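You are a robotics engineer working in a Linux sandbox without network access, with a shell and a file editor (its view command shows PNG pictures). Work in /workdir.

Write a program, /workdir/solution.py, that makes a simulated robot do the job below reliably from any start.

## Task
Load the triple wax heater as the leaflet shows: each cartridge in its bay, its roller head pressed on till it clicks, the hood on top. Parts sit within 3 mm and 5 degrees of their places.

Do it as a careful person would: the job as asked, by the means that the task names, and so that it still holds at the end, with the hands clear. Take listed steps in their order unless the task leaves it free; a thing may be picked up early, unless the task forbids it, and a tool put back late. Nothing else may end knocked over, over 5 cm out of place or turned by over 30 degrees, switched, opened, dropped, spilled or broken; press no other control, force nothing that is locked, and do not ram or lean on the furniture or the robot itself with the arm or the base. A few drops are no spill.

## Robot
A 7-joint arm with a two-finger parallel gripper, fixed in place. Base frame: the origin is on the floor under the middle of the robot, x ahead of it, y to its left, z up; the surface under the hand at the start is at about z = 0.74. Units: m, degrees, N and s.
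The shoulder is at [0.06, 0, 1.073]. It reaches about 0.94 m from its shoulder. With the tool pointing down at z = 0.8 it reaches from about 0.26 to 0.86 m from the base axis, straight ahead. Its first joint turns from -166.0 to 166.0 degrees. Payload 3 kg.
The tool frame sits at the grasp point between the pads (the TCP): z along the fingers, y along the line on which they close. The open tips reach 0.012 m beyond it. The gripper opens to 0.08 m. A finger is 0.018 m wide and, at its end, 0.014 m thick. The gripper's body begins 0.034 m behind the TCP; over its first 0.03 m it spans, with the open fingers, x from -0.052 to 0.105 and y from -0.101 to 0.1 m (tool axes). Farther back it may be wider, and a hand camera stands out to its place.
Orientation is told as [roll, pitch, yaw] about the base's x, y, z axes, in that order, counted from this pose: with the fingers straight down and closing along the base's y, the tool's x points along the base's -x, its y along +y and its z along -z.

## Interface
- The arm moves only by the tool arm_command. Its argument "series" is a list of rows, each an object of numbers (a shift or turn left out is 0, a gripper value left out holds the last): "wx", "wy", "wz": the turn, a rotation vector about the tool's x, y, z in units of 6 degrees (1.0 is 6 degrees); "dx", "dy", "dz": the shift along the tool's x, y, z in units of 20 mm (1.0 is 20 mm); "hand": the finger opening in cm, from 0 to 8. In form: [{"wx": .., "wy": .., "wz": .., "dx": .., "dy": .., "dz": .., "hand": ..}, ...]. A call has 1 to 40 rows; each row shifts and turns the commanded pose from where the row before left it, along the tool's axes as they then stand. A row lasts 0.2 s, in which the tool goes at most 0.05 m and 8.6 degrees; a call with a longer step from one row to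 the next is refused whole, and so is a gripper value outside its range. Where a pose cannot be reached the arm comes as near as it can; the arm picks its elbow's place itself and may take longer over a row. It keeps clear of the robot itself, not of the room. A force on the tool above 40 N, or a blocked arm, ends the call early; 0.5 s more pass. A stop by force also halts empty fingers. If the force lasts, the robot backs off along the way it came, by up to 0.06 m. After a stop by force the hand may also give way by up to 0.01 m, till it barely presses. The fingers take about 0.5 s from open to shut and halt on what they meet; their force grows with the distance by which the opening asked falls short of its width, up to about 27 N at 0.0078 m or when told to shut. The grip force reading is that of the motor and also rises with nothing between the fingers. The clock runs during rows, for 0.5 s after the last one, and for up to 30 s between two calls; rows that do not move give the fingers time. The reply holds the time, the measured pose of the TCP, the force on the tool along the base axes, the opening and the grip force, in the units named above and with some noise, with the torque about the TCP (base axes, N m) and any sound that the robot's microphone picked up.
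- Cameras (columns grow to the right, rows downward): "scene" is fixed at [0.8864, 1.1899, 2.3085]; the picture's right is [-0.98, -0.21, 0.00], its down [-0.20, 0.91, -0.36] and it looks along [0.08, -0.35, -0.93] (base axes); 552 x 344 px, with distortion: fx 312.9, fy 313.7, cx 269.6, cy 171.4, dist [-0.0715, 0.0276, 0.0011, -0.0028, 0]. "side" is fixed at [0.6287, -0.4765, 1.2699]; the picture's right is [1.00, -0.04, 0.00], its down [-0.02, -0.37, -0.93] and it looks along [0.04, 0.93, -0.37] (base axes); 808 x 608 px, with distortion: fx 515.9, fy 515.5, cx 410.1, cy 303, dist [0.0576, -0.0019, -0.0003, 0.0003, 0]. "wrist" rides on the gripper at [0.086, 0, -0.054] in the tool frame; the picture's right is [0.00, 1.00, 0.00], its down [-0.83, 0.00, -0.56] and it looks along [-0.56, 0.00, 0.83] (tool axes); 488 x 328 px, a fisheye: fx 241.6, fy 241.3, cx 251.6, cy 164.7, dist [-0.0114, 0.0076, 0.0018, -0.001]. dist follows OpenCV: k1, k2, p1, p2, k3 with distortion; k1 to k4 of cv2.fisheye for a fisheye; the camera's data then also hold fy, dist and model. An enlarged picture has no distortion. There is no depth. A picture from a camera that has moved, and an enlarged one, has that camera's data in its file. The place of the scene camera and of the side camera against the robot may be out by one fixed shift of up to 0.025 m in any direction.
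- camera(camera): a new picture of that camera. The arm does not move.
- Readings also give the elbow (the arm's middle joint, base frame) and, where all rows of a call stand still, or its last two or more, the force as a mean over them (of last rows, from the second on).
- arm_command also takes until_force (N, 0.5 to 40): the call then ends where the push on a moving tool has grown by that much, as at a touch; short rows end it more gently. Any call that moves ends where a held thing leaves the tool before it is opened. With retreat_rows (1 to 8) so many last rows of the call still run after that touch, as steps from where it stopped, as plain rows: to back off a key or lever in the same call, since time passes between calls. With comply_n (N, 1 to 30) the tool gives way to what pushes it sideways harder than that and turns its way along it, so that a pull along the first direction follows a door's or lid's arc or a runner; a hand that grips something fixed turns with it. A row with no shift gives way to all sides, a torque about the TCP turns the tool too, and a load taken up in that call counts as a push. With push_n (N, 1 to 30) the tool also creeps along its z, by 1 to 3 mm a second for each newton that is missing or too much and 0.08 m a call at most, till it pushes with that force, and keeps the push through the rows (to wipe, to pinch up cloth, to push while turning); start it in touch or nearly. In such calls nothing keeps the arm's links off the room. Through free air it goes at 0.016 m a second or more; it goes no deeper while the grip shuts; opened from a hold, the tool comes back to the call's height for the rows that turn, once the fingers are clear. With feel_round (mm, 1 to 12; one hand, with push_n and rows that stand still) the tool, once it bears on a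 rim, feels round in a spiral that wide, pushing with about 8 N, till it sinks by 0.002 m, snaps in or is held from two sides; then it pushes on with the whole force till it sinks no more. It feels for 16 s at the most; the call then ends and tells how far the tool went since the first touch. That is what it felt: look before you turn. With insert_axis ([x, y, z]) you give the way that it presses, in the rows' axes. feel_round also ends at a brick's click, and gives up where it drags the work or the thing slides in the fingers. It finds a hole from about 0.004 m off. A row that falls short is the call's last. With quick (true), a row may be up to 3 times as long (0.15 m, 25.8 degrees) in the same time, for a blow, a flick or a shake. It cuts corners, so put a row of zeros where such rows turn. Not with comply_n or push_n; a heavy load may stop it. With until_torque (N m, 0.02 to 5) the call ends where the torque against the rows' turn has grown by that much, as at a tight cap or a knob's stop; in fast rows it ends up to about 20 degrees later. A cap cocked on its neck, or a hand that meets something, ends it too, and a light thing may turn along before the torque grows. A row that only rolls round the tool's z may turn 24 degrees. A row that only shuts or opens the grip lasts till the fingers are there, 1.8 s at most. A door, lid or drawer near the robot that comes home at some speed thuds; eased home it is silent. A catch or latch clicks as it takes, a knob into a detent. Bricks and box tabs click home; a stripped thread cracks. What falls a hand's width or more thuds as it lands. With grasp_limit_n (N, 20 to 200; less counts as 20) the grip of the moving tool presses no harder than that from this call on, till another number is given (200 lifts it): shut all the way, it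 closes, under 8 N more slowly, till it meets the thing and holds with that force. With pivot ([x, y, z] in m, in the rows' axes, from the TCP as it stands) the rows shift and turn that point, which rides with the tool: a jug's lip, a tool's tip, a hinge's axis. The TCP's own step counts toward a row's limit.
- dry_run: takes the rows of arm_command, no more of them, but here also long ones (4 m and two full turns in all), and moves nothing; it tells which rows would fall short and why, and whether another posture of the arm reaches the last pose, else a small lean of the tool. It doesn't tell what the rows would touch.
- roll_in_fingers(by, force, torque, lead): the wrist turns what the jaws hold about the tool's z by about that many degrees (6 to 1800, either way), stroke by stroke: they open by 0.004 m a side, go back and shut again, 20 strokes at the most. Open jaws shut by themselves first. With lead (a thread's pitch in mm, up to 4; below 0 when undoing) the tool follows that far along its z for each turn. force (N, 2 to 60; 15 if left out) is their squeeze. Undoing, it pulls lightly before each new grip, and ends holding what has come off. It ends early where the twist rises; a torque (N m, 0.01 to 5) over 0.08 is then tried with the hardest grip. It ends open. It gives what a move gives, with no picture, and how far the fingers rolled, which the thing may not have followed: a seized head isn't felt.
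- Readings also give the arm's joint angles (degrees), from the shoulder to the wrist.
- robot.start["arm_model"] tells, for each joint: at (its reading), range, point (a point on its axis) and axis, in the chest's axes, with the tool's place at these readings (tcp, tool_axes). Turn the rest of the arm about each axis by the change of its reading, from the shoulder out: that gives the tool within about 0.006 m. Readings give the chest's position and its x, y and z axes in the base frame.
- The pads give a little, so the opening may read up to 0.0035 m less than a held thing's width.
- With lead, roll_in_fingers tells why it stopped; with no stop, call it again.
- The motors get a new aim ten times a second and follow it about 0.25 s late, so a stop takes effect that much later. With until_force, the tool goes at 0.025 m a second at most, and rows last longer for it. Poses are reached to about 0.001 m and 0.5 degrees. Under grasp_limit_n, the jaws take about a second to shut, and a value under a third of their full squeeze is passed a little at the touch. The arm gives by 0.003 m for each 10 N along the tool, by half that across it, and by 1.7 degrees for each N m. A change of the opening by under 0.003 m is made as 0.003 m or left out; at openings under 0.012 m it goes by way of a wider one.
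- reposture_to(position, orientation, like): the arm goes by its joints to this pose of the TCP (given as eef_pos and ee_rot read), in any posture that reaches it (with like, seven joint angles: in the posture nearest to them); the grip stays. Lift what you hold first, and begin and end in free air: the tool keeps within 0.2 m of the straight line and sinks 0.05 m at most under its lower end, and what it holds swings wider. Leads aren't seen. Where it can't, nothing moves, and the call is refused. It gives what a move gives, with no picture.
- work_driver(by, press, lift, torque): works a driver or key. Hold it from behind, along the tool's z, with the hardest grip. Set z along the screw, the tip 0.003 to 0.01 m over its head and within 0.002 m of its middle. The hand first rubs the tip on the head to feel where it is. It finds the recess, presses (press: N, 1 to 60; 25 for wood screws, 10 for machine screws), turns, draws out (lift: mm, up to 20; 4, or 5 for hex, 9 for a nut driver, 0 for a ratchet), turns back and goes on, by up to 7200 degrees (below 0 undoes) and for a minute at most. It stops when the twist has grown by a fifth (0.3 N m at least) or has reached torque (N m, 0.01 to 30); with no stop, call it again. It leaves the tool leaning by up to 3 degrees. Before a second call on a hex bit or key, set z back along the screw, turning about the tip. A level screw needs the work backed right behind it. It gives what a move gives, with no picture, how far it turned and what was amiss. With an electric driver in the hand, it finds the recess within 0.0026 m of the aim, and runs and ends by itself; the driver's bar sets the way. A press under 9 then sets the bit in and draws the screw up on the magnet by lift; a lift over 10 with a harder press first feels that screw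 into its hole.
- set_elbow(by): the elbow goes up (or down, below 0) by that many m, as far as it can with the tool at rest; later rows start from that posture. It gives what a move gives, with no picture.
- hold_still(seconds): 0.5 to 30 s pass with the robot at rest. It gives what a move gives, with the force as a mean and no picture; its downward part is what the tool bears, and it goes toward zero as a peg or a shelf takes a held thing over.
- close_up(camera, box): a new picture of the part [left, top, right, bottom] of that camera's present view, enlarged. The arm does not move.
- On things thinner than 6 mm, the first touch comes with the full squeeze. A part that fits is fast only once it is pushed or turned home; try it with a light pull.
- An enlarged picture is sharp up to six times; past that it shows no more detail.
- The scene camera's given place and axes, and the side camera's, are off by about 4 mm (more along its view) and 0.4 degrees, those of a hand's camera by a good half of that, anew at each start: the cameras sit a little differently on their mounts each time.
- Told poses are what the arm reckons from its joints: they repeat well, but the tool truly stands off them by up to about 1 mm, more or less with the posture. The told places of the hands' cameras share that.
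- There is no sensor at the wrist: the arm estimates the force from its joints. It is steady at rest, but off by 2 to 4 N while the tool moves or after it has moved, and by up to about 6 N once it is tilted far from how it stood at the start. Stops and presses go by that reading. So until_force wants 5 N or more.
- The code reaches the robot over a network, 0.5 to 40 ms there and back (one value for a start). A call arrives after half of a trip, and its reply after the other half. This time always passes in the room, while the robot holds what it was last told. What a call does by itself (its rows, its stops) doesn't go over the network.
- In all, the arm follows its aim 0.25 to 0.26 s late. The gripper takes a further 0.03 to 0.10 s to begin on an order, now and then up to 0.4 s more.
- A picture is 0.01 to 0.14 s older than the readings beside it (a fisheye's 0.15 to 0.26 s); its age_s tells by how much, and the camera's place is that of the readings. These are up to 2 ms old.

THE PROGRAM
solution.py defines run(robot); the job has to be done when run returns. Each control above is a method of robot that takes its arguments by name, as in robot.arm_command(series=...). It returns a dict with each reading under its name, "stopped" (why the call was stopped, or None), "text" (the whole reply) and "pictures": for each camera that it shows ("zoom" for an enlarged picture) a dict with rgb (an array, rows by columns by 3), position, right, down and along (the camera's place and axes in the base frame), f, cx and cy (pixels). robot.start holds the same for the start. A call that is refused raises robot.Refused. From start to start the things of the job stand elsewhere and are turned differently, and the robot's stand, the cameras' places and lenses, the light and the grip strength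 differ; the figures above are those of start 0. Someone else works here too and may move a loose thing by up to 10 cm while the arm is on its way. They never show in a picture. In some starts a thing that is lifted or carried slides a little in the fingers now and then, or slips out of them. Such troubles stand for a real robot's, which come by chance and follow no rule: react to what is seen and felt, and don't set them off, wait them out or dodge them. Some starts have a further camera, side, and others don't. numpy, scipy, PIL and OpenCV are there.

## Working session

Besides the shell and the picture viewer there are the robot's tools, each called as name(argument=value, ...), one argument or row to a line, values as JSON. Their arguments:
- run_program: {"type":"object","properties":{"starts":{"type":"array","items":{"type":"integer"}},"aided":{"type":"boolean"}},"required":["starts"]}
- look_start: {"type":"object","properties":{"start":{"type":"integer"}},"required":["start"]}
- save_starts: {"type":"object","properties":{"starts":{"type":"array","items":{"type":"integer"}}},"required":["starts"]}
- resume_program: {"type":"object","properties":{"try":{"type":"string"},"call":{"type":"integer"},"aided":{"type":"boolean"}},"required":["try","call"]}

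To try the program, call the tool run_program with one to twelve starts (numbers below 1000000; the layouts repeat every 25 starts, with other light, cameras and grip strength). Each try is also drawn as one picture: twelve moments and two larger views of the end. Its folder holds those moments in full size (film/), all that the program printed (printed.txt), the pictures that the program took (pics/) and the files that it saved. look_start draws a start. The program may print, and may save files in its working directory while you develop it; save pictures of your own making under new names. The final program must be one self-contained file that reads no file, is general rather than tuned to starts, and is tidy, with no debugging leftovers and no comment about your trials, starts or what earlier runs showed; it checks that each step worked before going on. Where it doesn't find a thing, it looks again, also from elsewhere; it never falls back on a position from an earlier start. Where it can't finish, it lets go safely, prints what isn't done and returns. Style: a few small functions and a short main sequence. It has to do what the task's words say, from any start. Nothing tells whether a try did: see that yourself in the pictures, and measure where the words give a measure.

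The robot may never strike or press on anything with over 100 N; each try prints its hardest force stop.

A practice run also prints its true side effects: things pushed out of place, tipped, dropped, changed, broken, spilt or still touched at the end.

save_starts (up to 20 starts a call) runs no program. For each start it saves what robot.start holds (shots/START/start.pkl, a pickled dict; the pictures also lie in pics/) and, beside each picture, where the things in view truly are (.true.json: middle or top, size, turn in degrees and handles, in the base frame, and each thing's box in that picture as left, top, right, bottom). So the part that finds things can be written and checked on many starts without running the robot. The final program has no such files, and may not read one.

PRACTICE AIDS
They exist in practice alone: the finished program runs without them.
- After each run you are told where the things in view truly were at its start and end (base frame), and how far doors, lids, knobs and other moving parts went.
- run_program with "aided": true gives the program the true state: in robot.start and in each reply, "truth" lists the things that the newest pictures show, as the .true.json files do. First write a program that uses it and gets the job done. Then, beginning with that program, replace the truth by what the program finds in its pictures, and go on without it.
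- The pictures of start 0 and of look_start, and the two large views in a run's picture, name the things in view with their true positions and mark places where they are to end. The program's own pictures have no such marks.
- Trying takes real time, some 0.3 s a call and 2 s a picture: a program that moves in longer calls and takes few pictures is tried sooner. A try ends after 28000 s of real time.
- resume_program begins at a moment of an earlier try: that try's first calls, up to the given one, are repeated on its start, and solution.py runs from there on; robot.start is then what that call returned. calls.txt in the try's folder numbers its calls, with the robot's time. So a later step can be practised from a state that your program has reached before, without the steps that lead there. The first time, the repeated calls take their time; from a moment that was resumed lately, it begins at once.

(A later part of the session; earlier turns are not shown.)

```bash
cd /workdir; cat src/a_geo.py src/b_see.py
```

```text
"""Load the triple wax heater: cartridges into their bays, roller heads onto them, the hood on top.

Things are found by fitting their shapes to pictures of the wrist camera. A part that lies, or that
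cannot be taken where it is, is first stood up or set down on a free spot of the table.
Poses are 4 x 4 matrices in the base frame; lengths are in m, but shapes are given in mm.
"""
from contextlib import suppress
from dataclasses import dataclass, field
from functools import lru_cache
from itertools import product

import cv2
import numpy as np
from scipy import ndimage
from scipy.spatial.transform import Rotation

TABLE_Z, BOARD = 0.74, 0.009
SHOULDER = np.array([0.06, 0.0, 0.0])
UP = np.array([0.0, 0.0, 1.0])
RANDOM = np.random.default_rng(0)

# ---------------------------------------------------------------- poses


def frame(rotation=np.eye(3), position=(0, 0, 0)):
    rotation, position = np.asarray(rotation, float), np.asarray(position, float)
    pose = np.zeros(np.broadcast_shapes(rotation.shape[:-2], position.shape[:-1]) + (4, 4))
    pose[..., :3, :3], pose[..., :3, 3], pose[..., 3, 3] = rotation, position, 1
    return pose


def rotation(vector):
    vector = np.asarray(vector, float)
    return Rotation.from_rotvec(vector.reshape(-1, 3)).as_matrix().reshape(vector.shape[:-1] + (3, 3))


def rotation_vector(matrix):
    return Rotation.from_matrix(matrix.reshape(-1, 3, 3)).as_rotvec().reshape(matrix.shape[:-1])


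def turn(axis, degrees):
    return frame(rotation(np.radians(degrees)[..., None] * np.eye(3)["xyz".index(axis)]))


def shift(x=0.0, y=0.0, z=0.0):
    return frame(position=np.stack(np.broadcast_arrays(x, y, z), -1))


def apply(pose, points):
    return points @ np.swapaxes(pose[..., :3, :3], -1, -2) + pose[..., None, :3, 3]


def nudged(pose, step):
    """The pose shifted by step[:3] and turned in place by step[3:], both in base axes."""
    return frame(rotation(step[..., 3:]) @ pose[..., :3, :3], pose[..., :3, 3] + step[..., :3])


def difference(goal, pose):
    """The step that nudges pose onto goal."""
    twist = rotation_vector(goal[..., :3, :3] @ np.swapaxes(pose[..., :3, :3], -1, -2))
    return np.concatenate([goal[..., :3, 3] - pose[..., :3, 3], twist], -1)


def norm(vectors):
    return np.sqrt(np.einsum("...i,...i", vectors, vectors))


def unit(vectors):
    return vectors / (norm(vectors)[..., None] + 1e-12)


def azimuth(points):
    return np.degrees(np.arctan2(points[..., 1], points[..., 0] - SHOULDER[0]))


def tilt(pose):
    return np.degrees(np.arccos(np.clip(pose[..., 2, 2], -1, 1)))


inverse = np.linalg.inv
HAND_DOWN = turn("y", 180)

# ---------------------------------------------------------------- shapes

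TABLE, WOOD, WHITE, HONEY, ROSE, ALOE, BLUE, PURPLE, TINT, DARK, UNSEEN = range(11)


class Piece:
    """A convex solid between two rings of points, swollen by a radius. Prints are not solid; unseen solids only block."""

    def __init__(self, ring_a, ring_b, colour, radius=0.0, smooth=False, solid=True, place=np.eye(4)):
        local = np.vstack([ring_a, ring_b]) / 1000
        self.moved = lambda pose: Piece(ring_a, ring_b, colour, radius, smooth, solid, pose @ place)
        self.colour, self.radius, self.solid = colour, radius / 1000, solid
        self.box = place @ shift(*(local.max(0) + local.min(0)) / 2), np.ptp(local, axis=0) / 2 + self.radius
        self.corners = apply(place, local)
        a, b = np.split(self.corners, 2)
        here, ahead = np.arange(len(a)), np.roll(np.arange(len(a)), -1)
        caps = [np.cross(ring[1] - ring[0], ring[2] - ring[0]) for ring in (a, b)]
        normals, on_face = unit(np.vstack([np.cross(a[ahead] - a, b - a), *caps])), np.vstack([a, a[0], b[0]])
        self.normals = normals * np.sign(((on_face - self.corners.mean(0)) * normals).sum(1))[:, None]
        self.offsets = (self.normals * on_face).sum(1) + self.radius
        start, end = np.vstack([a, b, a]), np.vstack([a[ahead], b[ahead], b])
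        faces = np.c_[np.tile(here, 3), np.r_[here * 0 + len(a), here * 0 + len(a) + 1, np.roll(here, 1)]]
        sharp = np.r_[np.ones(2 * len(a), bool), np.full(len(a), not smooth)] & (radius == 0)
        counts = np.clip(np.round(47 * np.sqrt(norm(end - start)) - 1), 0, 0 if solid and colour == UNSEEN else 16).astype(int)
        edge = np.repeat(np.arange(len(counts)), counts)
        along = np.concatenate([(np.arange(count) + 1) / (count + 1) for count in counts])
        self.points = start[edge] + (end - start)[edge] * along[:, None]
        self.tangents, self.faces, self.sharp = unit(end - start)[edge], faces[edge], sharp[edge]

    def entry(self, eye, rays):
        """How far each ray from the eye runs before it enters the piece."""
        slope = self.normals @ rays.T
        cross = (self.offsets - self.normals @ eye)[:, None] / np.where(slope == 0, 1e-12, slope)
        first, last = np.where(slope < 0, cross, 0).max(0), np.where(slope >= 0, cross, np.inf).min(0)
        return np.where((first < last) & (first > 0.005), first, np.inf)

    def outline(self, eye):
        """Points and directions of the edges that can show from the eye."""
        front = (self.normals @ eye > self.offsets)[self.faces]
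        shown = (front[:, 0] != front[:, 1]) | (front.all(1) & self.sharp)
        points, tangents = self.points[shown], self.tangents[shown]
        outward = unit(np.cross(tangents, points - eye))
        outward *= np.sign((outward * self.normals[self.faces[shown]].sum(1)).sum(1))[:, None]
        return points + outward * self.radius, tangents


def oblong(length, width, z, x=0, y=0):
    return np.array([[x + a * length / 2, y + b * width / 2, z] for a, b in ((1, 1), (-1, 1), (-1, -1), (1, -1))])


def block(length, width, low, high, colour, radius=0.0, x=0, y=0, **more):
    length, width = length - 2 * radius, width - 2 * radius
    return Piece(oblong(length, width, low + radius, x, y), oblong(length, width, high - radius, x, y),
                 colour, radius, **more)


def pillar(length, width, corner, low, high, colour, radius=0.0, **more):
    """An upright block with round corners; a cylinder where the corners meet."""
    angles = np.radians(np.arange(16) * 22.5 + 11.25)
    ring = np.repeat(oblong(length - 2 * corner, width - 2 * corner, 0), 4, 0)
    ring += (corner - radius) * 1.01 * np.c_[np.cos(angles), np.sin(angles), 0 * angles]
    return Piece(ring + UP * (low + radius), ring + UP * (high - radius), colour, radius, smooth=True, **more)


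def printed(length, width, low, high, colour, x=0, y=0):
    return block(length, width, low, high, colour, x=x, y=y, solid=False)


class Shape:
    """Pieces round an origin at the bottom middle, with x along the length.

    rests: the attitudes in which it can lie (none: flat on the table). swing: how far it may face away from the robot.
    """

    def __init__(self, pieces, colours=(), rests=(), swing=180):
        self.pieces, self.colours, self.rests, self.swing = pieces, colours, np.array(rests), swing
        solids = [piece for piece in pieces if piece.solid]
        self.boxes = np.array([piece.box[0] for piece in solids]), np.array([piece.box[1] for piece in solids])
        self.corners = np.vstack([piece.corners for piece in solids])
        self.swell = np.concatenate([np.full(len(piece.corners), piece.radius) for piece in solids])
        self.middle = (self.corners.max(0) + self.corners.min(0)) / 2
        self.radius = (norm(self.corners - self.middle) + self.swell).max()
        self.flat = len(rests) == 0

    def lowest(self, pose):
        return (apply(pose, self.corners)[..., 2] - self.swell).min(-1)

    def highest(self, pose):
        return (apply(pose, self.corners)[..., 2] + self.swell).max(-1)

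    def centre(self, pose):
        return pose[..., :3, :3] @ self.middle + pose[..., :3, 3]

    def cast(self, pose, eye, rays):
        """Distance to the first surface on each ray, and that surface's colour."""
        depth, colour = np.full(len(rays), np.inf, np.float32), np.full(len(rays), UNSEEN, np.uint8)
        offset = self.centre(pose) - eye
        near = np.flatnonzero((rays @ offset) ** 2 > offset @ offset - (self.radius + 0.005) ** 2)
        eye, rays = (eye - pose[:3, 3]) @ pose[:3, :3], rays[near] @ pose[:3, :3]
        for piece in self.pieces:
            entry = piece.entry(eye, rays)
            closer = entry < depth[near]
            depth[near[closer]], colour[near[closer]] = entry[closer], piece.colour
        return depth, colour


def cartridge_shape(colour):
    pieces = [block(56, 25, 0, 98, colour, 3), block(46, 17, 93, 108, colour, 1.5)]
    pieces += [printed(44, 0.2, 73, 93, WHITE, y=side * 12.5) for side in (-1, 1)]
    return Shape(pieces, [colour], [turn("x", 0), turn("x", 90), turn("y", 90), turn("x", 75), turn("x", 105)])


def head_shape(colour, width):
    pieces = [block(54, 24, 0, 16, colour, 1.5), Piece(oblong(52, 22, 16), oblong(width + 6, 15, 27), colour),
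              pillar(11, 11, 5.5, -width / 2, width / 2, WHITE, place=shift(z=0.0295) @ turn("y", 90)),
              printed(46.6, 17.6, -0.1, 0.1, colour)]
    pieces += [block(3, 12, 25, 34, colour, 1, x=side * (width / 2 + 1.5)) for side in (-1, 1)]
    return Shape(pieces, [colour], [turn("x", 0), turn("x", 90), turn("x", 110), turn("x", 130), turn("y", 90)])


def heater_shape():
    pieces = [pillar(239, 80, 16, 1.5, 80, WHITE, 7), block(208, 42, 77, 85, ROSE, 1.5),
              printed(208, 42, 80.1, 80.3, ROSE), printed(200, 0.2, 10, 66, ROSE, y=-40)]
    for x, colour in zip(BAY_X, (HONEY, ROSE, ALOE)):
        pieces += [printed(56.8, 25.8, 84.9, 85.1, UNSEEN, x), printed(57, 0.2, 31, 62, WHITE, x, -40.1),
                   printed(48, 0.2, 50, 59, colour, x, -40.2)]
    return Shape(pieces, [ROSE, WHITE])


def hood_shape():
    pieces = [block(216, 49.5, 1, 78, TINT, 1), pillar(14, 14, 7, 78, 84, ROSE), pillar(20, 20, 10, 83, 96, ROSE, 1.2)]
    return Shape(pieces, [ROSE, TINT], [turn("x", 0), turn("x", 0), turn("x", 90)])


def leaflet_shape():
    leaning, foot = shift(y=-0.0965) @ turn("x", -27), np.array([[0, 4, 5], [0, 4, 190], [0, 172, 88]])
    return Shape([block(420, 3, 0, 297, WHITE, y=1.5, place=leaning),
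                  Piece(foot - [200, 0, 0], foot + [200, 0, 0], WHITE, place=leaning)], [WHITE], swing=50)


def board_shape(width, ribs=()):
    pieces = [pillar(250, width, 9, 0, 9, WOOD)] + [block(40, 4, 9, 25, UNSEEN, x=x, y=y) for x in ribs for y in (-16, 16)]
    return Shape(pieces, [WOOD])


@lru_cache(None)
def hand_shape(opening_mm):
    """Fingers (the first six pieces), palm, camera and wrist, in the tool frame."""
    pieces = [block(length, thick, low, high, UNSEEN, y=side * (opening_mm + thick) / 2) for side in (-1, 1)
              for length, thick, low, high in ((18, 14.6, -6, 12.2), (20, 21, -20, -6), (22, 27, -35, -20))]
    pieces += [block(40, 200, -60, -34, UNSEEN), block(60, 204, -103, -60, UNSEEN),
               block(32, 34, -81, -45, UNSEEN, x=-36), block(60, 24, -80, -62, UNSEEN, x=55),
               block(25, 25, -12.5, 12.5, UNSEEN, place=shift(0.0925, 0, -0.0655) @ turn("y", -34.3)),
               block(92, 140, -150, -103, UNSEEN, y=-25)]
    return Shape(pieces)


# ---------------------------------------------------------------- things and how they are held

BAY_X = (-66, 0, 66)


@dataclass(eq=False)
class Grip:
    """Poses of the hand in a part's frame that close on one width (mm), and what speaks against each."""
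    width: float
    grasps: np.ndarray
    costs: np.ndarray


def grip(width, axes, points, backs, cost=0.0):
    """All grasps round the closing axes (the y of these turns) at the points (mm), first ones and deep ones cheapest."""
    axes, points = np.reshape(axes, (-1, 4, 4)), np.array(points) / 1000
    point, axis, lean, back = (index.ravel() for index in np.meshgrid(
        range(len(points)), range(len(axes)), np.arange(-180, 180, 3), backs))
    grasps = frame(position=points[point]) @ axes[axis] @ HAND_DOWN @ turn("y", lean) @ shift(z=-back / 1000)
    return Grip(width, grasps, cost + 0.2 * point + (back / max(backs)) ** 2)


@dataclass(eq=False)
class Thing:
    """quality: how well it matched whole pictures. standard: how well its edges have to match in close views."""
    name: str
    shape: Shape
    pose: np.ndarray = None
    views: list = field(default_factory=list)
    quality: tuple = (0, 0)
    standard: float = 0.6
    missed: bool = False

    @property
    def centre(self):
        return self.shape.centre(self.pose)


@dataclass(eq=False)
class Part(Thing):
    """A thing to install. It is pushed down by depth (m) into its seat on the heater, with force (N) at the most.

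    bite: how far down it has to be to count as started. headroom: how high over its seat it is carried in.
    stands: attitudes in which it may be let go on the table, each with its cost. mishaps: poses of the hand that failed.
    """
    seat: np.ndarray = None
    depth: float = 0.0
    bite: float = 0.0
    headroom: float = 0.0
    force: float = 0.0
    grips: tuple = ()
    stands: tuple = ()
    handled: int = 0
    mishaps: list = field(default_factory=list)


ACROSS, ENDWISE = turn("z", [0, 180]), turn("z", [90, 270])
UPRIGHT, LYING, AS_IT_IS = 4, 18, 40


def cartridge_part(name, colour, bay_x):
    points = [(0, 0, z) for z in (89, 80, 65, 50)]
    grips = grip(25, ACROSS, points + [(x, 0, 80) for x in (-14, 14)], (0, 6)), grip(56, ENDWISE, points, (0, 3, 6, 9), 0.5)
    stands = [(np.eye(4), UPRIGHT)] + [(turn(axis, angle), LYING) for axis in "xy" for angle in (-90, 90)]
    return Part(f"{name} cartridge", cartridge_shape(colour), standard=0.8, seat=shift(bay_x / 1000, 0, 0.015),
                depth=0.07, bite=0.022, headroom=0.11, force=30, grips=grips, stands=stands)


def head_part(name, colour, width, bay_x):
    grips = (grip(24, ACROSS, [(0, 0, 14.5), (-14, 0, 13), (14, 0, 13)], (0, 2, 4)),
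             grip(54, ENDWISE, [(0, 0, 10), (0, 0, 14)], (3, 5, 7, 9, 11), 1),
             grip(35, turn("x", 90) @ ACROSS, [(0, 0, 17.5)], (2, 4, 6), 3))
    stands = [(turn("x", angle), UPRIGHT + (angle / 10) ** 2) for angle in range(-27, 28, 3)]
    stands += [(turn("y", angle), UPRIGHT + (angle / 10) ** 2) for angle in range(-40, 41, 10)]
    stands += [(turn("x", angle), LYING) for angle in (-100, 100)]
    return Part(f"{name} head", head_shape(colour, width), standard=0.69, seat=shift(bay_x / 1000, 0, 0.113),
                depth=0.01, bite=0.0025, headroom=0.055, force=30, grips=grips, stands=stands)


def hood_part():
    grips = [grip(20, turn("z", np.arange(0, 360, 15)), [(0, 0, 93)], (0, 2, 4))]
    return Part("hood", hood_shape(), standard=0.68, seat=shift(z=0.077), depth=0.007, bite=0.0045,
                headroom=0.085, force=7, grips=grips, stands=[(np.eye(4), UPRIGHT)])


# ---------------------------------------------------------------- pictures

PAD_OUTLINE = np.array([[8.5, 39, 10.3], [8.5, 49.6, 10.3], [8.5, 49.6, -3.7], [8.5, 39, -14]])
< truncated lines 328-533 >
... = np.array([0.005, 0.001, 0.005, 0.02, 0.1, 0.005])
BY_KNOB = np.array([0.005, 0.001, 0.005, 0.02, 0.1, 0.05])
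UNTURNED = np.array([0.003, 0.001, 0.003, 0.002, 0.004, 0.005])
IN_SEAT = np.array([0.00005, 0.00005, 0.004, 0.0003, 0.0003, 0.0003])
MOUNT_ERROR = np.array([0.0025, 0.0025, 0.004, 0.005, 0.005, 0.005])


def edge_terms(edges, view, reach, pose, moved=np.eye(4)):
    """Weighted distances of points (once moved) from their edges, and their slopes by their thing's pose and the camera's."""
    points, planes, found = edges
    eye, axes = view.pose[:3, 3], view.pose[:3, :3]
    weight = found / np.sqrt(1 + (3 * (planes * (points - eye)).sum(1) / reach) ** 2) / 0.001
    points = apply(moved, points)
    by_pose = np.c_[planes, np.cross(points - pose[:3, 3], planes)]
    by_camera = -np.c_[planes @ axes, np.cross(points - eye, planes) @ axes]
    return (planes * (points - eye)).sum(1) * weight, by_pose * weight[:, None], by_camera * weight[:, None]


def tether(pose, pivot, spread):
    """The stiffness that ties a pose to where it is, by a spread along and round the axes of the pivot's frame."""
    lever = np.cross(np.eye(3), pivot[:3, 3] - pose[:3, 3]).T
    return np.kron(np.eye(2), pivot[:3, :3].T) @ np.block([[np.eye(3), lever], [0 * lever, np.eye(3)]]) / spread[:, None]


def refine(thing, pose, views, reaches, stiffness=None):
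    """The pose whose edges fit the views best, held near the given one by a stiffness. Reaches are in mm."""
    anchor = levelled(pose) if thing.shape.flat and stiffness is None else pose
    if stiffness is None:
        stiffness = np.diag(1 / (ON_TABLE if thing.shape.flat else FREE))
    for reach in np.array(reaches) / 1000:
        terms = [edge_terms(view.edges(thing, pose, reach), view, reach, pose) for view in views]
        errors = np.concatenate([term[0] for term in terms] + [stiffness @ difference(pose, anchor)])
        slopes = np.vstack([term[1] for term in terms] + [stiffness])
        pose = nudged(pose, -np.linalg.lstsq(slopes, errors, rcond=None)[0])
    return pose


def levelled(pose):
    """The pose stood flat on the table."""
    return shift(pose[..., 0, 3], pose[..., 1, 3], TABLE_Z) @ turn("z", np.degrees(np.arctan2(pose[..., 1, 0], pose[..., 0, 0])))


def match(thing, pose, views):
    """How well a pose explains the views, by colour and by edges (1 is perfect)."""
    agreed = counted = 0
    fits = [np.zeros(0)]
    for view in views:
        depth, expected = view.backdrop(thing)
        its_depth, its_colour = view.cast(thing, pose)
        hit = (its_depth < depth) & (its_colour != UNSEEN) & (view.seen != UNSEEN)
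        around = ndimage.binary_dilation(hit.reshape(view.grid_shape), iterations=4).ravel() & ~np.isfinite(its_depth)
        spilt = around & (view.seen == thing.shape.colours[-1]) & (expected != view.seen) & (expected != UNSEEN)
        area = (view.stride * norm(thing.shape.centre(pose) - view.pose[:3, 3]) / view.f) ** 2
        votes = np.where(view.seen == thing.shape.colours[-1], 1, EVIDENCE[its_colour, view.seen])
        agreed, counted = agreed + votes[hit].sum() * area, counted + (hit.sum() + spilt.sum()) * area
        points, planes, found = view.edges(thing, pose, 0.002)
        error = (planes * (points - view.pose[:3, 3])).sum(1)
        fits.append(found * np.exp(-(error / (0.002 if view.wide else 0.001)) ** 2))
    fits = np.concatenate(fits)
    return agreed / (counted + 0.3 * thing.shape.radius ** 2), fits.sum() / (len(fits) + 5)


def calibrate(scene, things, wide_views, far_out=False):
    """Fit the wrist camera's place on its mount to the finger pads and to things seen from several sides."""
    for reach in (0.003, 0.003, 0.002, 0.0015):
        spreads = np.concatenate([MOUNT_ERROR] + [ON_TABLE if thing.shape.flat else FREE for thing in things])
        errors = [difference(scene.mount, np.eye(4))]
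        errors += [difference(thing.pose, levelled(thing.pose)) * thing.shape.flat for thing in things]
        errors, slopes = [np.concatenate(errors) / spreads], [np.diag(1 / spreads)]
        for view in wide_views:
            error, _, by_camera = edge_terms(view.pad_edges(reach), view, reach, view.hand.pose)
            errors.append(8 * error)
            slopes.append(8 * np.pad(by_camera, ((0, 0), (0, len(spreads) - 6))))
        for index, thing in enumerate(things, 1):
            for view in thing.views:
                seen_at = best_in_view(thing, view) if far_out and reach > 0.002 else thing.pose
                edges, moved = view.edges(thing, seen_at, reach), thing.pose @ inverse(seen_at)
                error, by_pose, by_camera = edge_terms(edges, view, reach, thing.pose, moved)
                errors.append(error)
                slopes.append(np.zeros((len(error), len(spreads))))
                slopes[-1][:, :6], slopes[-1][:, 6 * index:6 * index + 6] = by_camera, by_pose
        steps = -np.linalg.lstsq(np.vstack(slopes), np.concatenate(errors), rcond=None)[0].reshape(-1, 6)
        scene.mount = nudged(scene.mount, steps[0])
        for thing, step in zip(things, steps[1:]):
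            thing.pose = nudged(thing.pose, step)


def best_in_view(thing, view, scatter=0.006):
    """The best fit to one view alone, sought from several sides of the known pose."""
    poses = [refine(thing, shift(*step * scatter) @ thing.pose, [view], (6, 4, 3, 2, 1.5), np.diag(1 / ROUGHLY))
             for step in np.array([[0, 0, 0], [1, 0, 0], [-1, 0, 0], [0, 1, 0], [0, -1, 0]])]
    return max(poses, key=lambda pose: sum(match(thing, pose, [view])))


@lru_cache(None)
def probes(shape, colour):
    """Points just inside the pieces of one colour, and points just outside the shape's pieces of that colour."""
    pieces = [piece for piece in shape.pieces if piece.solid and piece.colour == colour]
    corners = np.vstack([piece.corners for piece in pieces])
    margin = np.clip(0.1 * np.ptp(corners, axis=0).max(), 0.006, 0.015)
    points = RANDOM.uniform(corners.min(0) - 2 * margin, corners.max(0) + 2 * margin, (30000, 3))
    outside = np.min([(points @ piece.normals.T - piece.offsets).max(1) for piece in pieces], 0)
    return points[(outside < 0) & (outside > -margin / 2)][:150], points[(outside > margin / 4) & (outside < margin)][:150]


def hull(thing, colour, views):
    """A function that is positive at points where all views allow that colour."""
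    voters = [view.voter(thing, colour) for view in views]

    def at(points):
        votes = np.array([voter(points) for voter in voters])
        return (votes.mean(0) + votes.min(0).clip(None, 0)).clip(-1, 1) * (points[..., 2] > TABLE_Z - 0.002)
    return at


def likely_spots(thing, views, count=3):
    """The middles of the largest patches of a thing's first colour above the table."""
    shape, cell = thing.shape, 0.008
    inside = probes(shape, shape.colours[0])[0]
    heights = np.percentile(inside[:, 2], [20, 50, 80]) if shape.flat else np.arange(0.008, 0.14, 0.012)
    axes = [np.arange(-0.3, 1.1, cell), np.arange(-0.8, 1.1, cell), TABLE_Z + heights]
    points = np.stack(np.meshgrid(*axes, indexing="ij"), -1)
    over_table = views[0].scene.inset(points[:, :, 0]) > 0
    filled = np.zeros(points.shape[:3])
    filled[over_table] = hull(thing, shape.colours[0], views)(points[over_table]).clip(0) ** 2
    size = inside.std(0).mean() / cell
    filled, spots = ndimage.gaussian_filter(filled, [size, size, 1], mode="constant"), []
    while len(spots) < count and filled.max() > 0:
        spots.append(points[np.unravel_index(filled.argmax(), filled.shape)])
        filled[norm(points - spots[-1]) < 3 * size * cell + 0.02] = 0
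    return spots


def distinct(shape, poses, count):
    """The first few of the poses that are not alike."""
    kept, left = [], np.ones(len(poses), bool)
    while left.any() and len(kept) < count:
        pose = poses[left.argmax()]
        kept.append(pose)
        left &= ((norm(shape.centre(poses) - shape.centre(pose)) > shape.radius / 4)
                 | (poses[:, :3, 2] @ pose[:3, 2] < 0.94) | (abs(poses[:, :3, 0] @ pose[:3, 0]) < 0.96)
                 | (shape.flat & (poses[:, :3, 0] @ pose[:3, 0] < 0)))
    return np.array(kept)


def propose(thing, views, spot, count):
    """Distinct poses near a spot that fit the thing's colours best: a random search, narrowed by steps."""
    shape = thing.shape
    hulls = [(hull(thing, colour, views), *probes(shape, colour)) for colour in shape.colours]
    spills = [view.spill(thing, spot) for view in views if thing is not view.scene.heater]
    support = TABLE_Z if shape.flat else views[0].scene.support(thing, spot)

    def best(poses, number, skip):
        bottom = poses[:, 2, 3] if shape.flat else shape.lowest(poses)
        poses = shift(z=bottom.clip(TABLE_Z, support) - bottom) @ poses
        score = sum(at(apply(poses, inner[::skip])).mean(1) - 0.5 * at(apply(poses, outer[::skip])).clip(0).mean(1)
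                    for at, inner, outer in hulls) - 4 * sum(spill(poses) for spill in spills) / len(views)
        return distinct(shape, poses[np.argsort(-score)], number)

    poses = turn("z", azimuth(spot) - 90 + RANDOM.uniform(-shape.swing, shape.swing, 2500))
    if not shape.flat:
        poses = poses @ RANDOM.choice(shape.rests, len(poses))
    inside = hulls[0][1]
    scatter = RANDOM.normal(0, inside.std(0).mean() / (2 if shape.flat else 3), (len(poses), 3))
    poses[:, :3, 3] = spot + scatter - poses[:, :3, :3] @ inside.mean(0)
    poses = best(poses, 3 * count + 10, 4)
    mobility = np.array([1, 1, 0, 0, 0, 1] if shape.flat else [1] * 6) * np.repeat([min(shape.radius / 10, 0.012), 0.1], 3)
    for scale, number in zip((1, 0.8, 0.6, 0.45, 0.3, 0.2), np.geomspace(2 * count + 6, count, 6)):
        steps = RANDOM.normal(0, scale, (len(poses), 24, 6)) * mobility
        steps[:, 0] = 0
        poses = nudged((poses @ shift(*inside.mean(0)))[:, None], steps) @ shift(*-inside.mean(0))
        poses = best(poses.reshape(-1, 4, 4), round(number), 2)
    return poses


def fitted(thing, pose, views, stiffness=None):
    """The refined pose and its match."""
    reaches = (40, 30, 20, 12, 5, 3) if thing in views[0].scene.fixtures else (8, 5, 4, 3, 2, 1.5)
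    pose = refine(thing, pose, views, reaches, stiffness)
    return pose, match(thing, pose, views)


def merit(fit):
    """Among poses that lie close together, edges tell more than colours."""
    return 0.5 * fit[1][0] + fit[1][1]


def improved(thing, pose, views, jolts, stiffness=None):
    """The fit from a pose, or a clearly better one from a jolted pose; jolts are tried until the edges match well."""
    size = thing.shape.radius
    loose = tether(pose, frame(position=thing.shape.centre(pose)), (0.003 + size / 25) / np.repeat([1, 0.7 * size], 3))
    best = first = fitted(thing, pose, views, stiffness)
    for count in range(jolts):
        if best[1][1] < 0.88:
            jolt = np.linalg.solve(loose if stiffness is None else stiffness, RANDOM.normal(size=6))
            other = fitted(thing, nudged(pose if count % 2 else best[0], jolt), views, stiffness)
            best = other if merit(other) > max(merit(best), merit(first) + 0.03) else best
    return best


def find(thing, views, spots, effort, jolts=0):
    """The pose near the spots that matches the views best, and its match. Stops early at a fine match."""
    best = None, (-1, 0)
    for pose in (pose for spot in spots for pose in propose(thing, views, spot, effort)):
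        best = max(best, fitted(thing, pose, views), key=lambda result: sum(result[1]))
        if sum(best[1]) > (1.35 if views[0].wide else 1.6):
            break
    return best if best[0] is None else improved(thing, best[0], views, jolts)


def label_side(heater):
    """From -1 to 1: how clearly the views show the heater's label where its pose has it, not on the other side."""
    votes = []
    for view in heater.views:
        (depth, colour), (_, turned) = (view.cast(heater, heater.pose @ turn("z", angle)) for angle in (0, 180))
        telling = ((colour == WHITE) != (turned == WHITE)) & (depth < view.backdrop(heater)[0])
        votes.append(np.where((view.seen == WHITE) == (colour == WHITE), 1, -1)[telling])
    votes = np.concatenate(votes)
    return votes.sum() / (len(votes) + 50)


class Scene:
    """What is known of the table and the things on it."""

    def __init__(self):
        self.heater, self.hood = Thing("heater", heater_shape()), hood_part()
        self.cartridges = list(map(cartridge_part, ("honey", "rose", "aloe"), (HONEY, ROSE, ALOE), BAY_X))
        self.heads = list(map(head_part, ("wide", "narrow", "medium"), (WHITE, PURPLE, BLUE), (46, 14, 28), BAY_X))
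        self.fixtures = [Thing("leaflet", leaflet_shape()), Thing("roller board", board_shape(160)),
                         Thing("cartridge board", board_shape(80, (-86, 0, 86)))]
        self.things = [self.heater, *self.fixtures, *self.cartridges, self.hood, *self.heads[::-1]]
        self.mount, self.balance, self.outline, self.calibrated, self.in_doubt = np.eye(4), None, None, False, True

    def known(self, without=None):
        return [thing for thing in self.things if thing.pose is not None and thing is not without]

    def support(self, part, spot):
        """The height of the highest thing on which a part may rest round a spot."""
        under = [thing for thing in self.known(part) if thing.shape.flat
                 and (abs((spot - thing.centre) @ thing.pose[:3, :2]) < np.ptp(thing.shape.corners, axis=0)[:2] / 2 + 0.03).all()]
        return max([TABLE_Z + 0.001] + [thing.shape.highest(thing.pose) for thing in under])

    def mount_on_heater(self, part):
        """From now on the part counts as a piece of the heater."""
        pieces = self.heater.shape.pieces + [piece.moved(part.seat) for piece in part.shape.pieces]
        self.heater.shape = Shape(pieces, self.heater.shape.colours)
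        self.things.remove(part)

    def set_balance(self, rgb):
        shade = np.median(rgb[table_pixels(rgb)], 0)
        self.balance = TABLE_HUE / shade / (TABLE_HUE / shade).min()

    def map_table(self, views):
        """The table's outline: the convex hull of the largest patch that all views show in its colour."""
        points = np.stack(np.meshgrid(np.arange(-0.4, 1.2, 0.01), np.arange(-0.9, 1.2, 0.01), [TABLE_Z]), -1)[:, :, 0]
        votes = np.array([view.voter(None, TABLE)(points) for view in views])
        patches, _ = ndimage.label(ndimage.binary_opening((votes.max(0) > 0) & (votes.min(0) >= 0), iterations=2))
        largest = points[patches == np.bincount(patches.ravel())[1:].argmax() + 1]
        self.outline = cv2.convexHull(largest[:, :2].astype(np.float32))[:, 0]

    def inset(self, points):
        """How far inside the table's outline points lie."""
        sides = unit(np.roll(self.outline, -1, 0) - self.outline)
        inward = sides[:, ::-1] * [-1, 1]
        return (points[..., :2] @ inward.T - (self.outline * inward).sum(1)).min(-1)
```

```bash
cd /workdir; sed -n 1,215p src/b_see.py
```

```text
# ---------------------------------------------------------------- pictures

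PAD_OUTLINE = np.array([[8.5, 39, 10.3], [8.5, 49.6, 10.3], [8.5, 49.6, -3.7], [8.5, 39, -14]])
TABLE_HUE = np.array([0.85, 1.0, 0.87])
SHADES = {
    TABLE: [(99, 121, 103), (122, 148, 130), (133, 160, 140), (160, 192, 170), (169, 196, 175)],
    WOOD: [(75, 54, 23), (129, 116, 78), (162, 154, 113), (195, 187, 141), (255, 254, 206)],
    WHITE: [(117, 117, 120), (214, 214, 215), (234, 235, 235), (254, 255, 253)],
    HONEY: [(169, 126, 12), (194, 153, 34), (236, 184, 87), (241, 213, 128)],
    ROSE: [(132, 77, 74), (183, 116, 124), (233, 163, 180), (245, 195, 211), (255, 220, 238)],
    ALOE: [(58, 114, 44), (96, 159, 83), (139, 195, 134), (180, 195, 149)],
    BLUE: [(16, 64, 113), (63, 128, 204), (105, 156, 215)],
    PURPLE: [(40, 9, 74), (96, 68, 148), (172, 142, 194)],
    TINT: [(131, 121, 114), (142, 143, 125), (163, 110, 90), (190, 135, 118), (202, 187, 176)],
    DARK: [(20, 20, 20), (40, 38, 36)],
}


def colour_features(rgb):
    red, green, blue = np.moveaxis(np.asarray(rgb, np.float32), -1, 0)
    bright = np.maximum(np.maximum(red, green), blue) + 30
    return np.stack([(red - (green + blue) / 2) / bright, 0.866 * (green - blue) / bright, 0.12 * np.log(bright)], -1)


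def classify(rgb):
    """The colour whose shade is nearest, for each pixel."""
    shades = colour_features([shade for group in SHADES.values() for shade in group])
    names = np.array([colour for colour, group in SHADES.items() for _ in group], np.uint8)
    return names[(colour_features(rgb) @ shades.T - (shades ** 2).sum(1) / 2).argmax(-1)]


def evidence_table():
    """How much seeing one colour (column) speaks for a surface of another (row)."""
    table = np.zeros((UNSEEN + 1, UNSEEN + 1), np.float32)
    table[:UNSEEN, [TABLE, WOOD]] = -1
    table[range(DARK), range(DARK)] = 1
    table[WHITE, TINT] = table[TINT, WHITE] = table[TINT, ROSE] = 0.4
    table[TINT, WOOD], table[HONEY, WOOD] = -0.5, 0.2
    return table


EVIDENCE = evidence_table()


def table_pixels(rgb):
    red, green, blue = np.moveaxis(cv2.GaussianBlur(rgb, (0, 0), 1.5) + 4.0, -1, 0)
    return (green > 1.06 * red) & (green > 1.02 * blue) & (green < 250)


def straightened(picture):
    """A fisheye picture as a pinhole picture: pixels, which of them hold something, and their centre."""
    lens = np.array([[picture["f"], 0, picture["cx"]], [0, picture["fy"], picture["cy"]], [0, 0, 1]])
    pinhole = np.array([[picture["f"], 0, 380], [0, picture["f"], 230], [0, 0, 1]])
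    u, v = cv2.fisheye.initUndistortRectifyMap(lens, np.array(picture["dist"]), np.eye(3), pinhole, (760, 460), cv2.CV_32F)
    height, width = picture["rgb"].shape[:2]
    filled = (u > 1) & (v > 1) & (u < width - 2) & (v < height - 2)
    return cv2.remap(picture["rgb"], u, v, cv2.INTER_CUBIC), filled, pinhole[:2, 2]


def camera_pose(picture):
    axes = np.c_[picture["right"], picture["down"], picture["along"]]
    return frame(Rotation.from_matrix(axes).as_matrix(), picture["position"])


def nearest_edge(image, pixels, along, reach, rising):
    """Whether there is an edge across from each pixel within its reach, and where; if asked, only from dark to light."""
    across, steps = along[:, ::-1] * [-1, 1], np.linspace(-1, 1, 25)
    line = pixels[:, None] + across[:, None] * (reach[:, None] * steps)[..., None]
    gap = (across * np.maximum(reach / 12, 0.7)[:, None])[:, None]

    def sample(spots):
        return sum(cv2.remap(image, np.float32(spots + side * along[:, None]), None, cv2.INTER_LINEAR,
                             borderMode=cv2.BORDER_REPLICATE) for side in (-1, 1)) / 2

    step = sample(line + gap) - sample(line - gap)
    step = step.clip(0) if rising else norm(np.atleast_3d(step))
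    peaks = (step[:, 1:-1] >= step[:, 2:]) & (step[:, 1:-1] > step[:, :-2]) & (step[:, 1:-1] > 2)
    score = peaks * np.minimum(step[:, 1:-1], 14) * np.exp(-steps[1:-1] ** 2)
    rows, best = np.arange(len(step)), score.argmax(1) + 1
    before, peak, after = step[rows, best - 1], step[rows, best], step[rows, best + 1]
    offset = steps[best] + (before - after) / np.minimum(before - 2 * peak + after, -1e-6) / 24
    return score.max(1) > 0, pixels + across * (offset * reach)[:, None]


class View:
    """A picture of the wrist camera, with each pixel's colour named and the hand as it then stood."""

    def __init__(self, picture, hand, scene):
        self.told, self.hand, self.scene, self.f = camera_pose(picture), hand, scene, picture["f"]
        rgb, filled, self.centre = picture["rgb"], True, np.array([picture["cx"], picture["cy"]])
        self.wide = picture.get("model") == "fisheye"
        if self.wide:
            rgb, filled, self.centre = straightened(picture)
        self.size, self.stride = np.array(rgb.shape[1::-1]), 2 if self.wide else 3
        rgb = cv2.GaussianBlur(rgb.astype(np.float32), (0, 0), 0.6 if self.wide else 1.0)
        self.lab = cv2.cvtColor(rgb / 255, cv2.COLOR_RGB2Lab) * np.float32([1, 1.5, 1.5])
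        self.colours = np.where(filled, classify((rgb * scene.balance).clip(0, 255)), UNSEEN).astype(np.uint8)
        self.table = cv2.GaussianBlur(cv2.medianBlur(np.uint8(self.colours == TABLE), 3) * np.float32(20), (0, 0), 1)
        v, u = np.mgrid[:self.size[1]:self.stride, :self.size[0]:self.stride]
        self.grid, self.grid_shape = unit(np.dstack([u - self.centre[0], v - self.centre[1], u * 0 + self.f])), u.shape
        self.seen, self.casts = self.colours[v, u].ravel(), {}

    @property
    def pose(self):
        return self.told @ self.scene.mount

    def project(self, points):
        """Pixels of points, their distances, and whether they fall in the picture."""
        pose = self.pose
        local = (points - pose[:3, 3]) @ pose[:3, :3]
        pixels = local[..., :2] * (self.f / np.maximum(local[..., 2:], 1e-3)) + self.centre
        inside = (pixels > 1) & (pixels < self.size - 4)
        return pixels, norm(local), inside[..., 0] & inside[..., 1]

    def cast(self, thing, pose):
        return thing.shape.cast(pose, self.pose[:3, 3], self.grid.reshape(-1, 3) @ self.pose[:3, :3].T)

    def backdrop(self, without=None):
        """Depth and colour that the hand and the known things, bar one, give to each cell of the grid."""
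        depth, colour = np.full(len(self.seen), np.inf, np.float32), np.full(len(self.seen), TABLE, np.uint8)
        for thing in [self.hand] + self.scene.known(without):
            if thing not in self.casts or self.casts[thing][0] is not thing.pose:
                self.casts[thing] = (thing.pose, *self.cast(thing, thing.pose))
            _, its_depth, its_colour = self.casts[thing]
            depth, colour = np.minimum(depth, its_depth), np.where(its_depth < depth, its_colour, colour)
        return depth, colour

    def votes(self, thing, colour):
        """For each cell: how much it speaks for (+) or against (-) that colour, and how far the sight is free."""
        depth, expected = self.backdrop(thing)
        opaque = np.isfinite(depth) & (expected != TINT) & (expected != UNSEEN)
        votes = np.where(opaque & (self.seen == expected) & (expected != colour), -0.7, EVIDENCE[colour, self.seen])
        lookalike = np.isfinite(depth) & (EVIDENCE[colour, expected] > 0.3) | (expected == UNSEEN)
        lookalike = ndimage.binary_dilation(lookalike.reshape(self.grid_shape), iterations=1 + self.wide)
        return np.where(lookalike.ravel(), votes.clip(None, 0), votes), depth

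    def voter(self, thing, colour):
        """A function that gives this view's votes on points in space."""
        votes, depth = self.votes(thing, colour)

        def at(points):
            pixels, distance, inside = self.project(points)
            cells = (pixels / self.stride + 0.5).astype(int)
            cells = np.where(inside, cells[..., 1] * self.grid_shape[1] + cells[..., 0], 0)
            return votes[cells] * (inside & (distance < depth[cells] + 0.003))
        return at

    def spill(self, thing, spot):
        """A function that gives the share of the thing's colour round a spot which poses leave uncovered."""
        shape, (centre, distance, _) = thing.shape, self.project(spot)
        own = ndimage.binary_opening((self.votes(thing, shape.colours[-1])[0] > 0.9).reshape(self.grid_shape))
        open_table = ndimage.binary_opening((self.seen == TABLE).reshape(self.grid_shape))
        own &= ndimage.binary_dilation(open_table, iterations=2) if shape.flat else ~ndimage.binary_erosion(own, iterations=2)
        pixels, scale = np.argwhere(own)[:, ::-1] * self.stride, self.f / distance
        pixels = RANDOM.permutation(pixels[norm(pixels - centre) < 1.4 * shape.radius * scale])[:60]
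        directions = turn("z", np.arange(0, 360, 22.5))[:, 0, :2].T

        def share(poses):
            corners = self.project(apply(poses, shape.corners))[0].swapaxes(0, 1)
            outline = (corners @ directions).max(0).T + shape.swell.max() * scale
            beyond = (np.float32(pixels @ directions).T[:, None] - np.float32(outline)[..., None]).max(0) / scale
            return (beyond / (0.003 + shape.radius / 20)).clip(0, 1).sum(1) / (len(pixels) + 5)
        return share

    def edges(self, thing, pose, reach):
        """Visible edge points of a thing, and the planes through the eye in which the picture has edges near them."""
        eye = self.pose[:3, 3]
        local_eye = (eye - pose[:3, 3]) @ pose[:3, :3]
        outlines = [piece.outline(local_eye) for piece in thing.shape.pieces]
        owner = np.repeat(np.arange(len(outlines)), [len(points) for points, _ in outlines])
        local, tangents = (np.vstack(part) for part in zip(*outlines))
        points = apply(pose, local)
        pixels, distance, shown = self.project(points)
        rays = unit(points - eye)
        for other, its_pose in [(thing, pose)] + [(t, t.pose) for t in [self.hand] + self.scene.known(thing)]:
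            offset = other.shape.centre(its_pose) - eye
            in_line = (rays @ offset) ** 2 > offset @ offset - other.shape.radius ** 2
            if (in_line & shown & (distance > norm(offset) - other.shape.radius)).any():
                its_eye, its_rays = (eye - its_pose[:3, 3]) @ its_pose[:3, :3], rays @ its_pose[:3, :3]
                for index, piece in enumerate(other.shape.pieces):
                    if piece.solid and piece.colour != TINT:
                        shown &= (piece.entry(its_eye, its_rays) > distance - 0.001) | ((owner == index) & (other is thing))
        shown[shown] = self.colours[pixels[shown, 1].astype(int), pixels[shown, 0].astype(int)] != UNSEEN
        if not shown.any():
            return np.zeros((0, 3)), np.zeros((0, 3)), np.zeros(0, bool)
        return self.paired(points[shown], tangents[shown] @ pose[:3, :3].T, reach, self.lab if reach < 0.01 else self.table)

    def pad_edges(self, reach):
        """The like for the black pads of the wide open fingers."""
        sides = [apply(self.hand.pose, PAD_OUTLINE[::-side] * [1, side, 1] / 1000) for side in (-1, 1)]
        lines = [np.linspace(a, b, 9) for corners in sides for a, b in zip(corners, corners[1:])]
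        points, tangents = np.vstack([line[2:-2] for line in lines]), np.vstack([np.diff(line, axis=0)[3:] for line in lines])
        return self.paired(points, unit(tangents), reach, self.lab[..., 0].clip(None, 50), rising=True)

    def paired(self, points, tangents, reach, image, rising=False):
        pixels, distance, _ = self.project(points)
        along = unit(self.project(points + 1e-4 * tangents)[0] - pixels)
        found, hits = nearest_edge(image, pixels, along, np.maximum(reach * self.f / distance, 2), rising)
        planes = np.cross(np.c_[hits - self.centre, np.full(len(hits), self.f)], np.c_[along, np.zeros(len(hits))])
        return points, unit(planes) @ self.pose[:3, :3].T, found


# ---------------------------------------------------------------- fitting shapes to pictures

FREE = np.array([0.02, 0.02, 0.02, 0.5, 0.5, 0.5])
ON_TABLE = np.array([0.02, 0.02, 0.0002, 0.001, 0.001, 0.5])
ROUGHLY = np.array([0.005, 0.005, 0.005, 0.03, 0.03, 0.03])
RESTING = np.array([0.005, 0.005, 0.0001, 0.001, 0.001, 0.05])
IN_FINGERS = np.array([0.005, 0.001, 0.005, 0.02, 0.1, 0.005])
BY_KNOB = np.array([0.005, 0.001, 0.005, 0.02, 0.1, 0.05])
UNTURNED = np.array([0.003, 0.001, 0.003, 0.002, 0.004, 0.005])
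IN_SEAT = np.array([0.00005, 0.00005, 0.004, 0.0003, 0.0003, 0.0003])
MOUNT_ERROR = np.array([0.0025, 0.0025, 0.004, 0.005, 0.005, 0.005])
```

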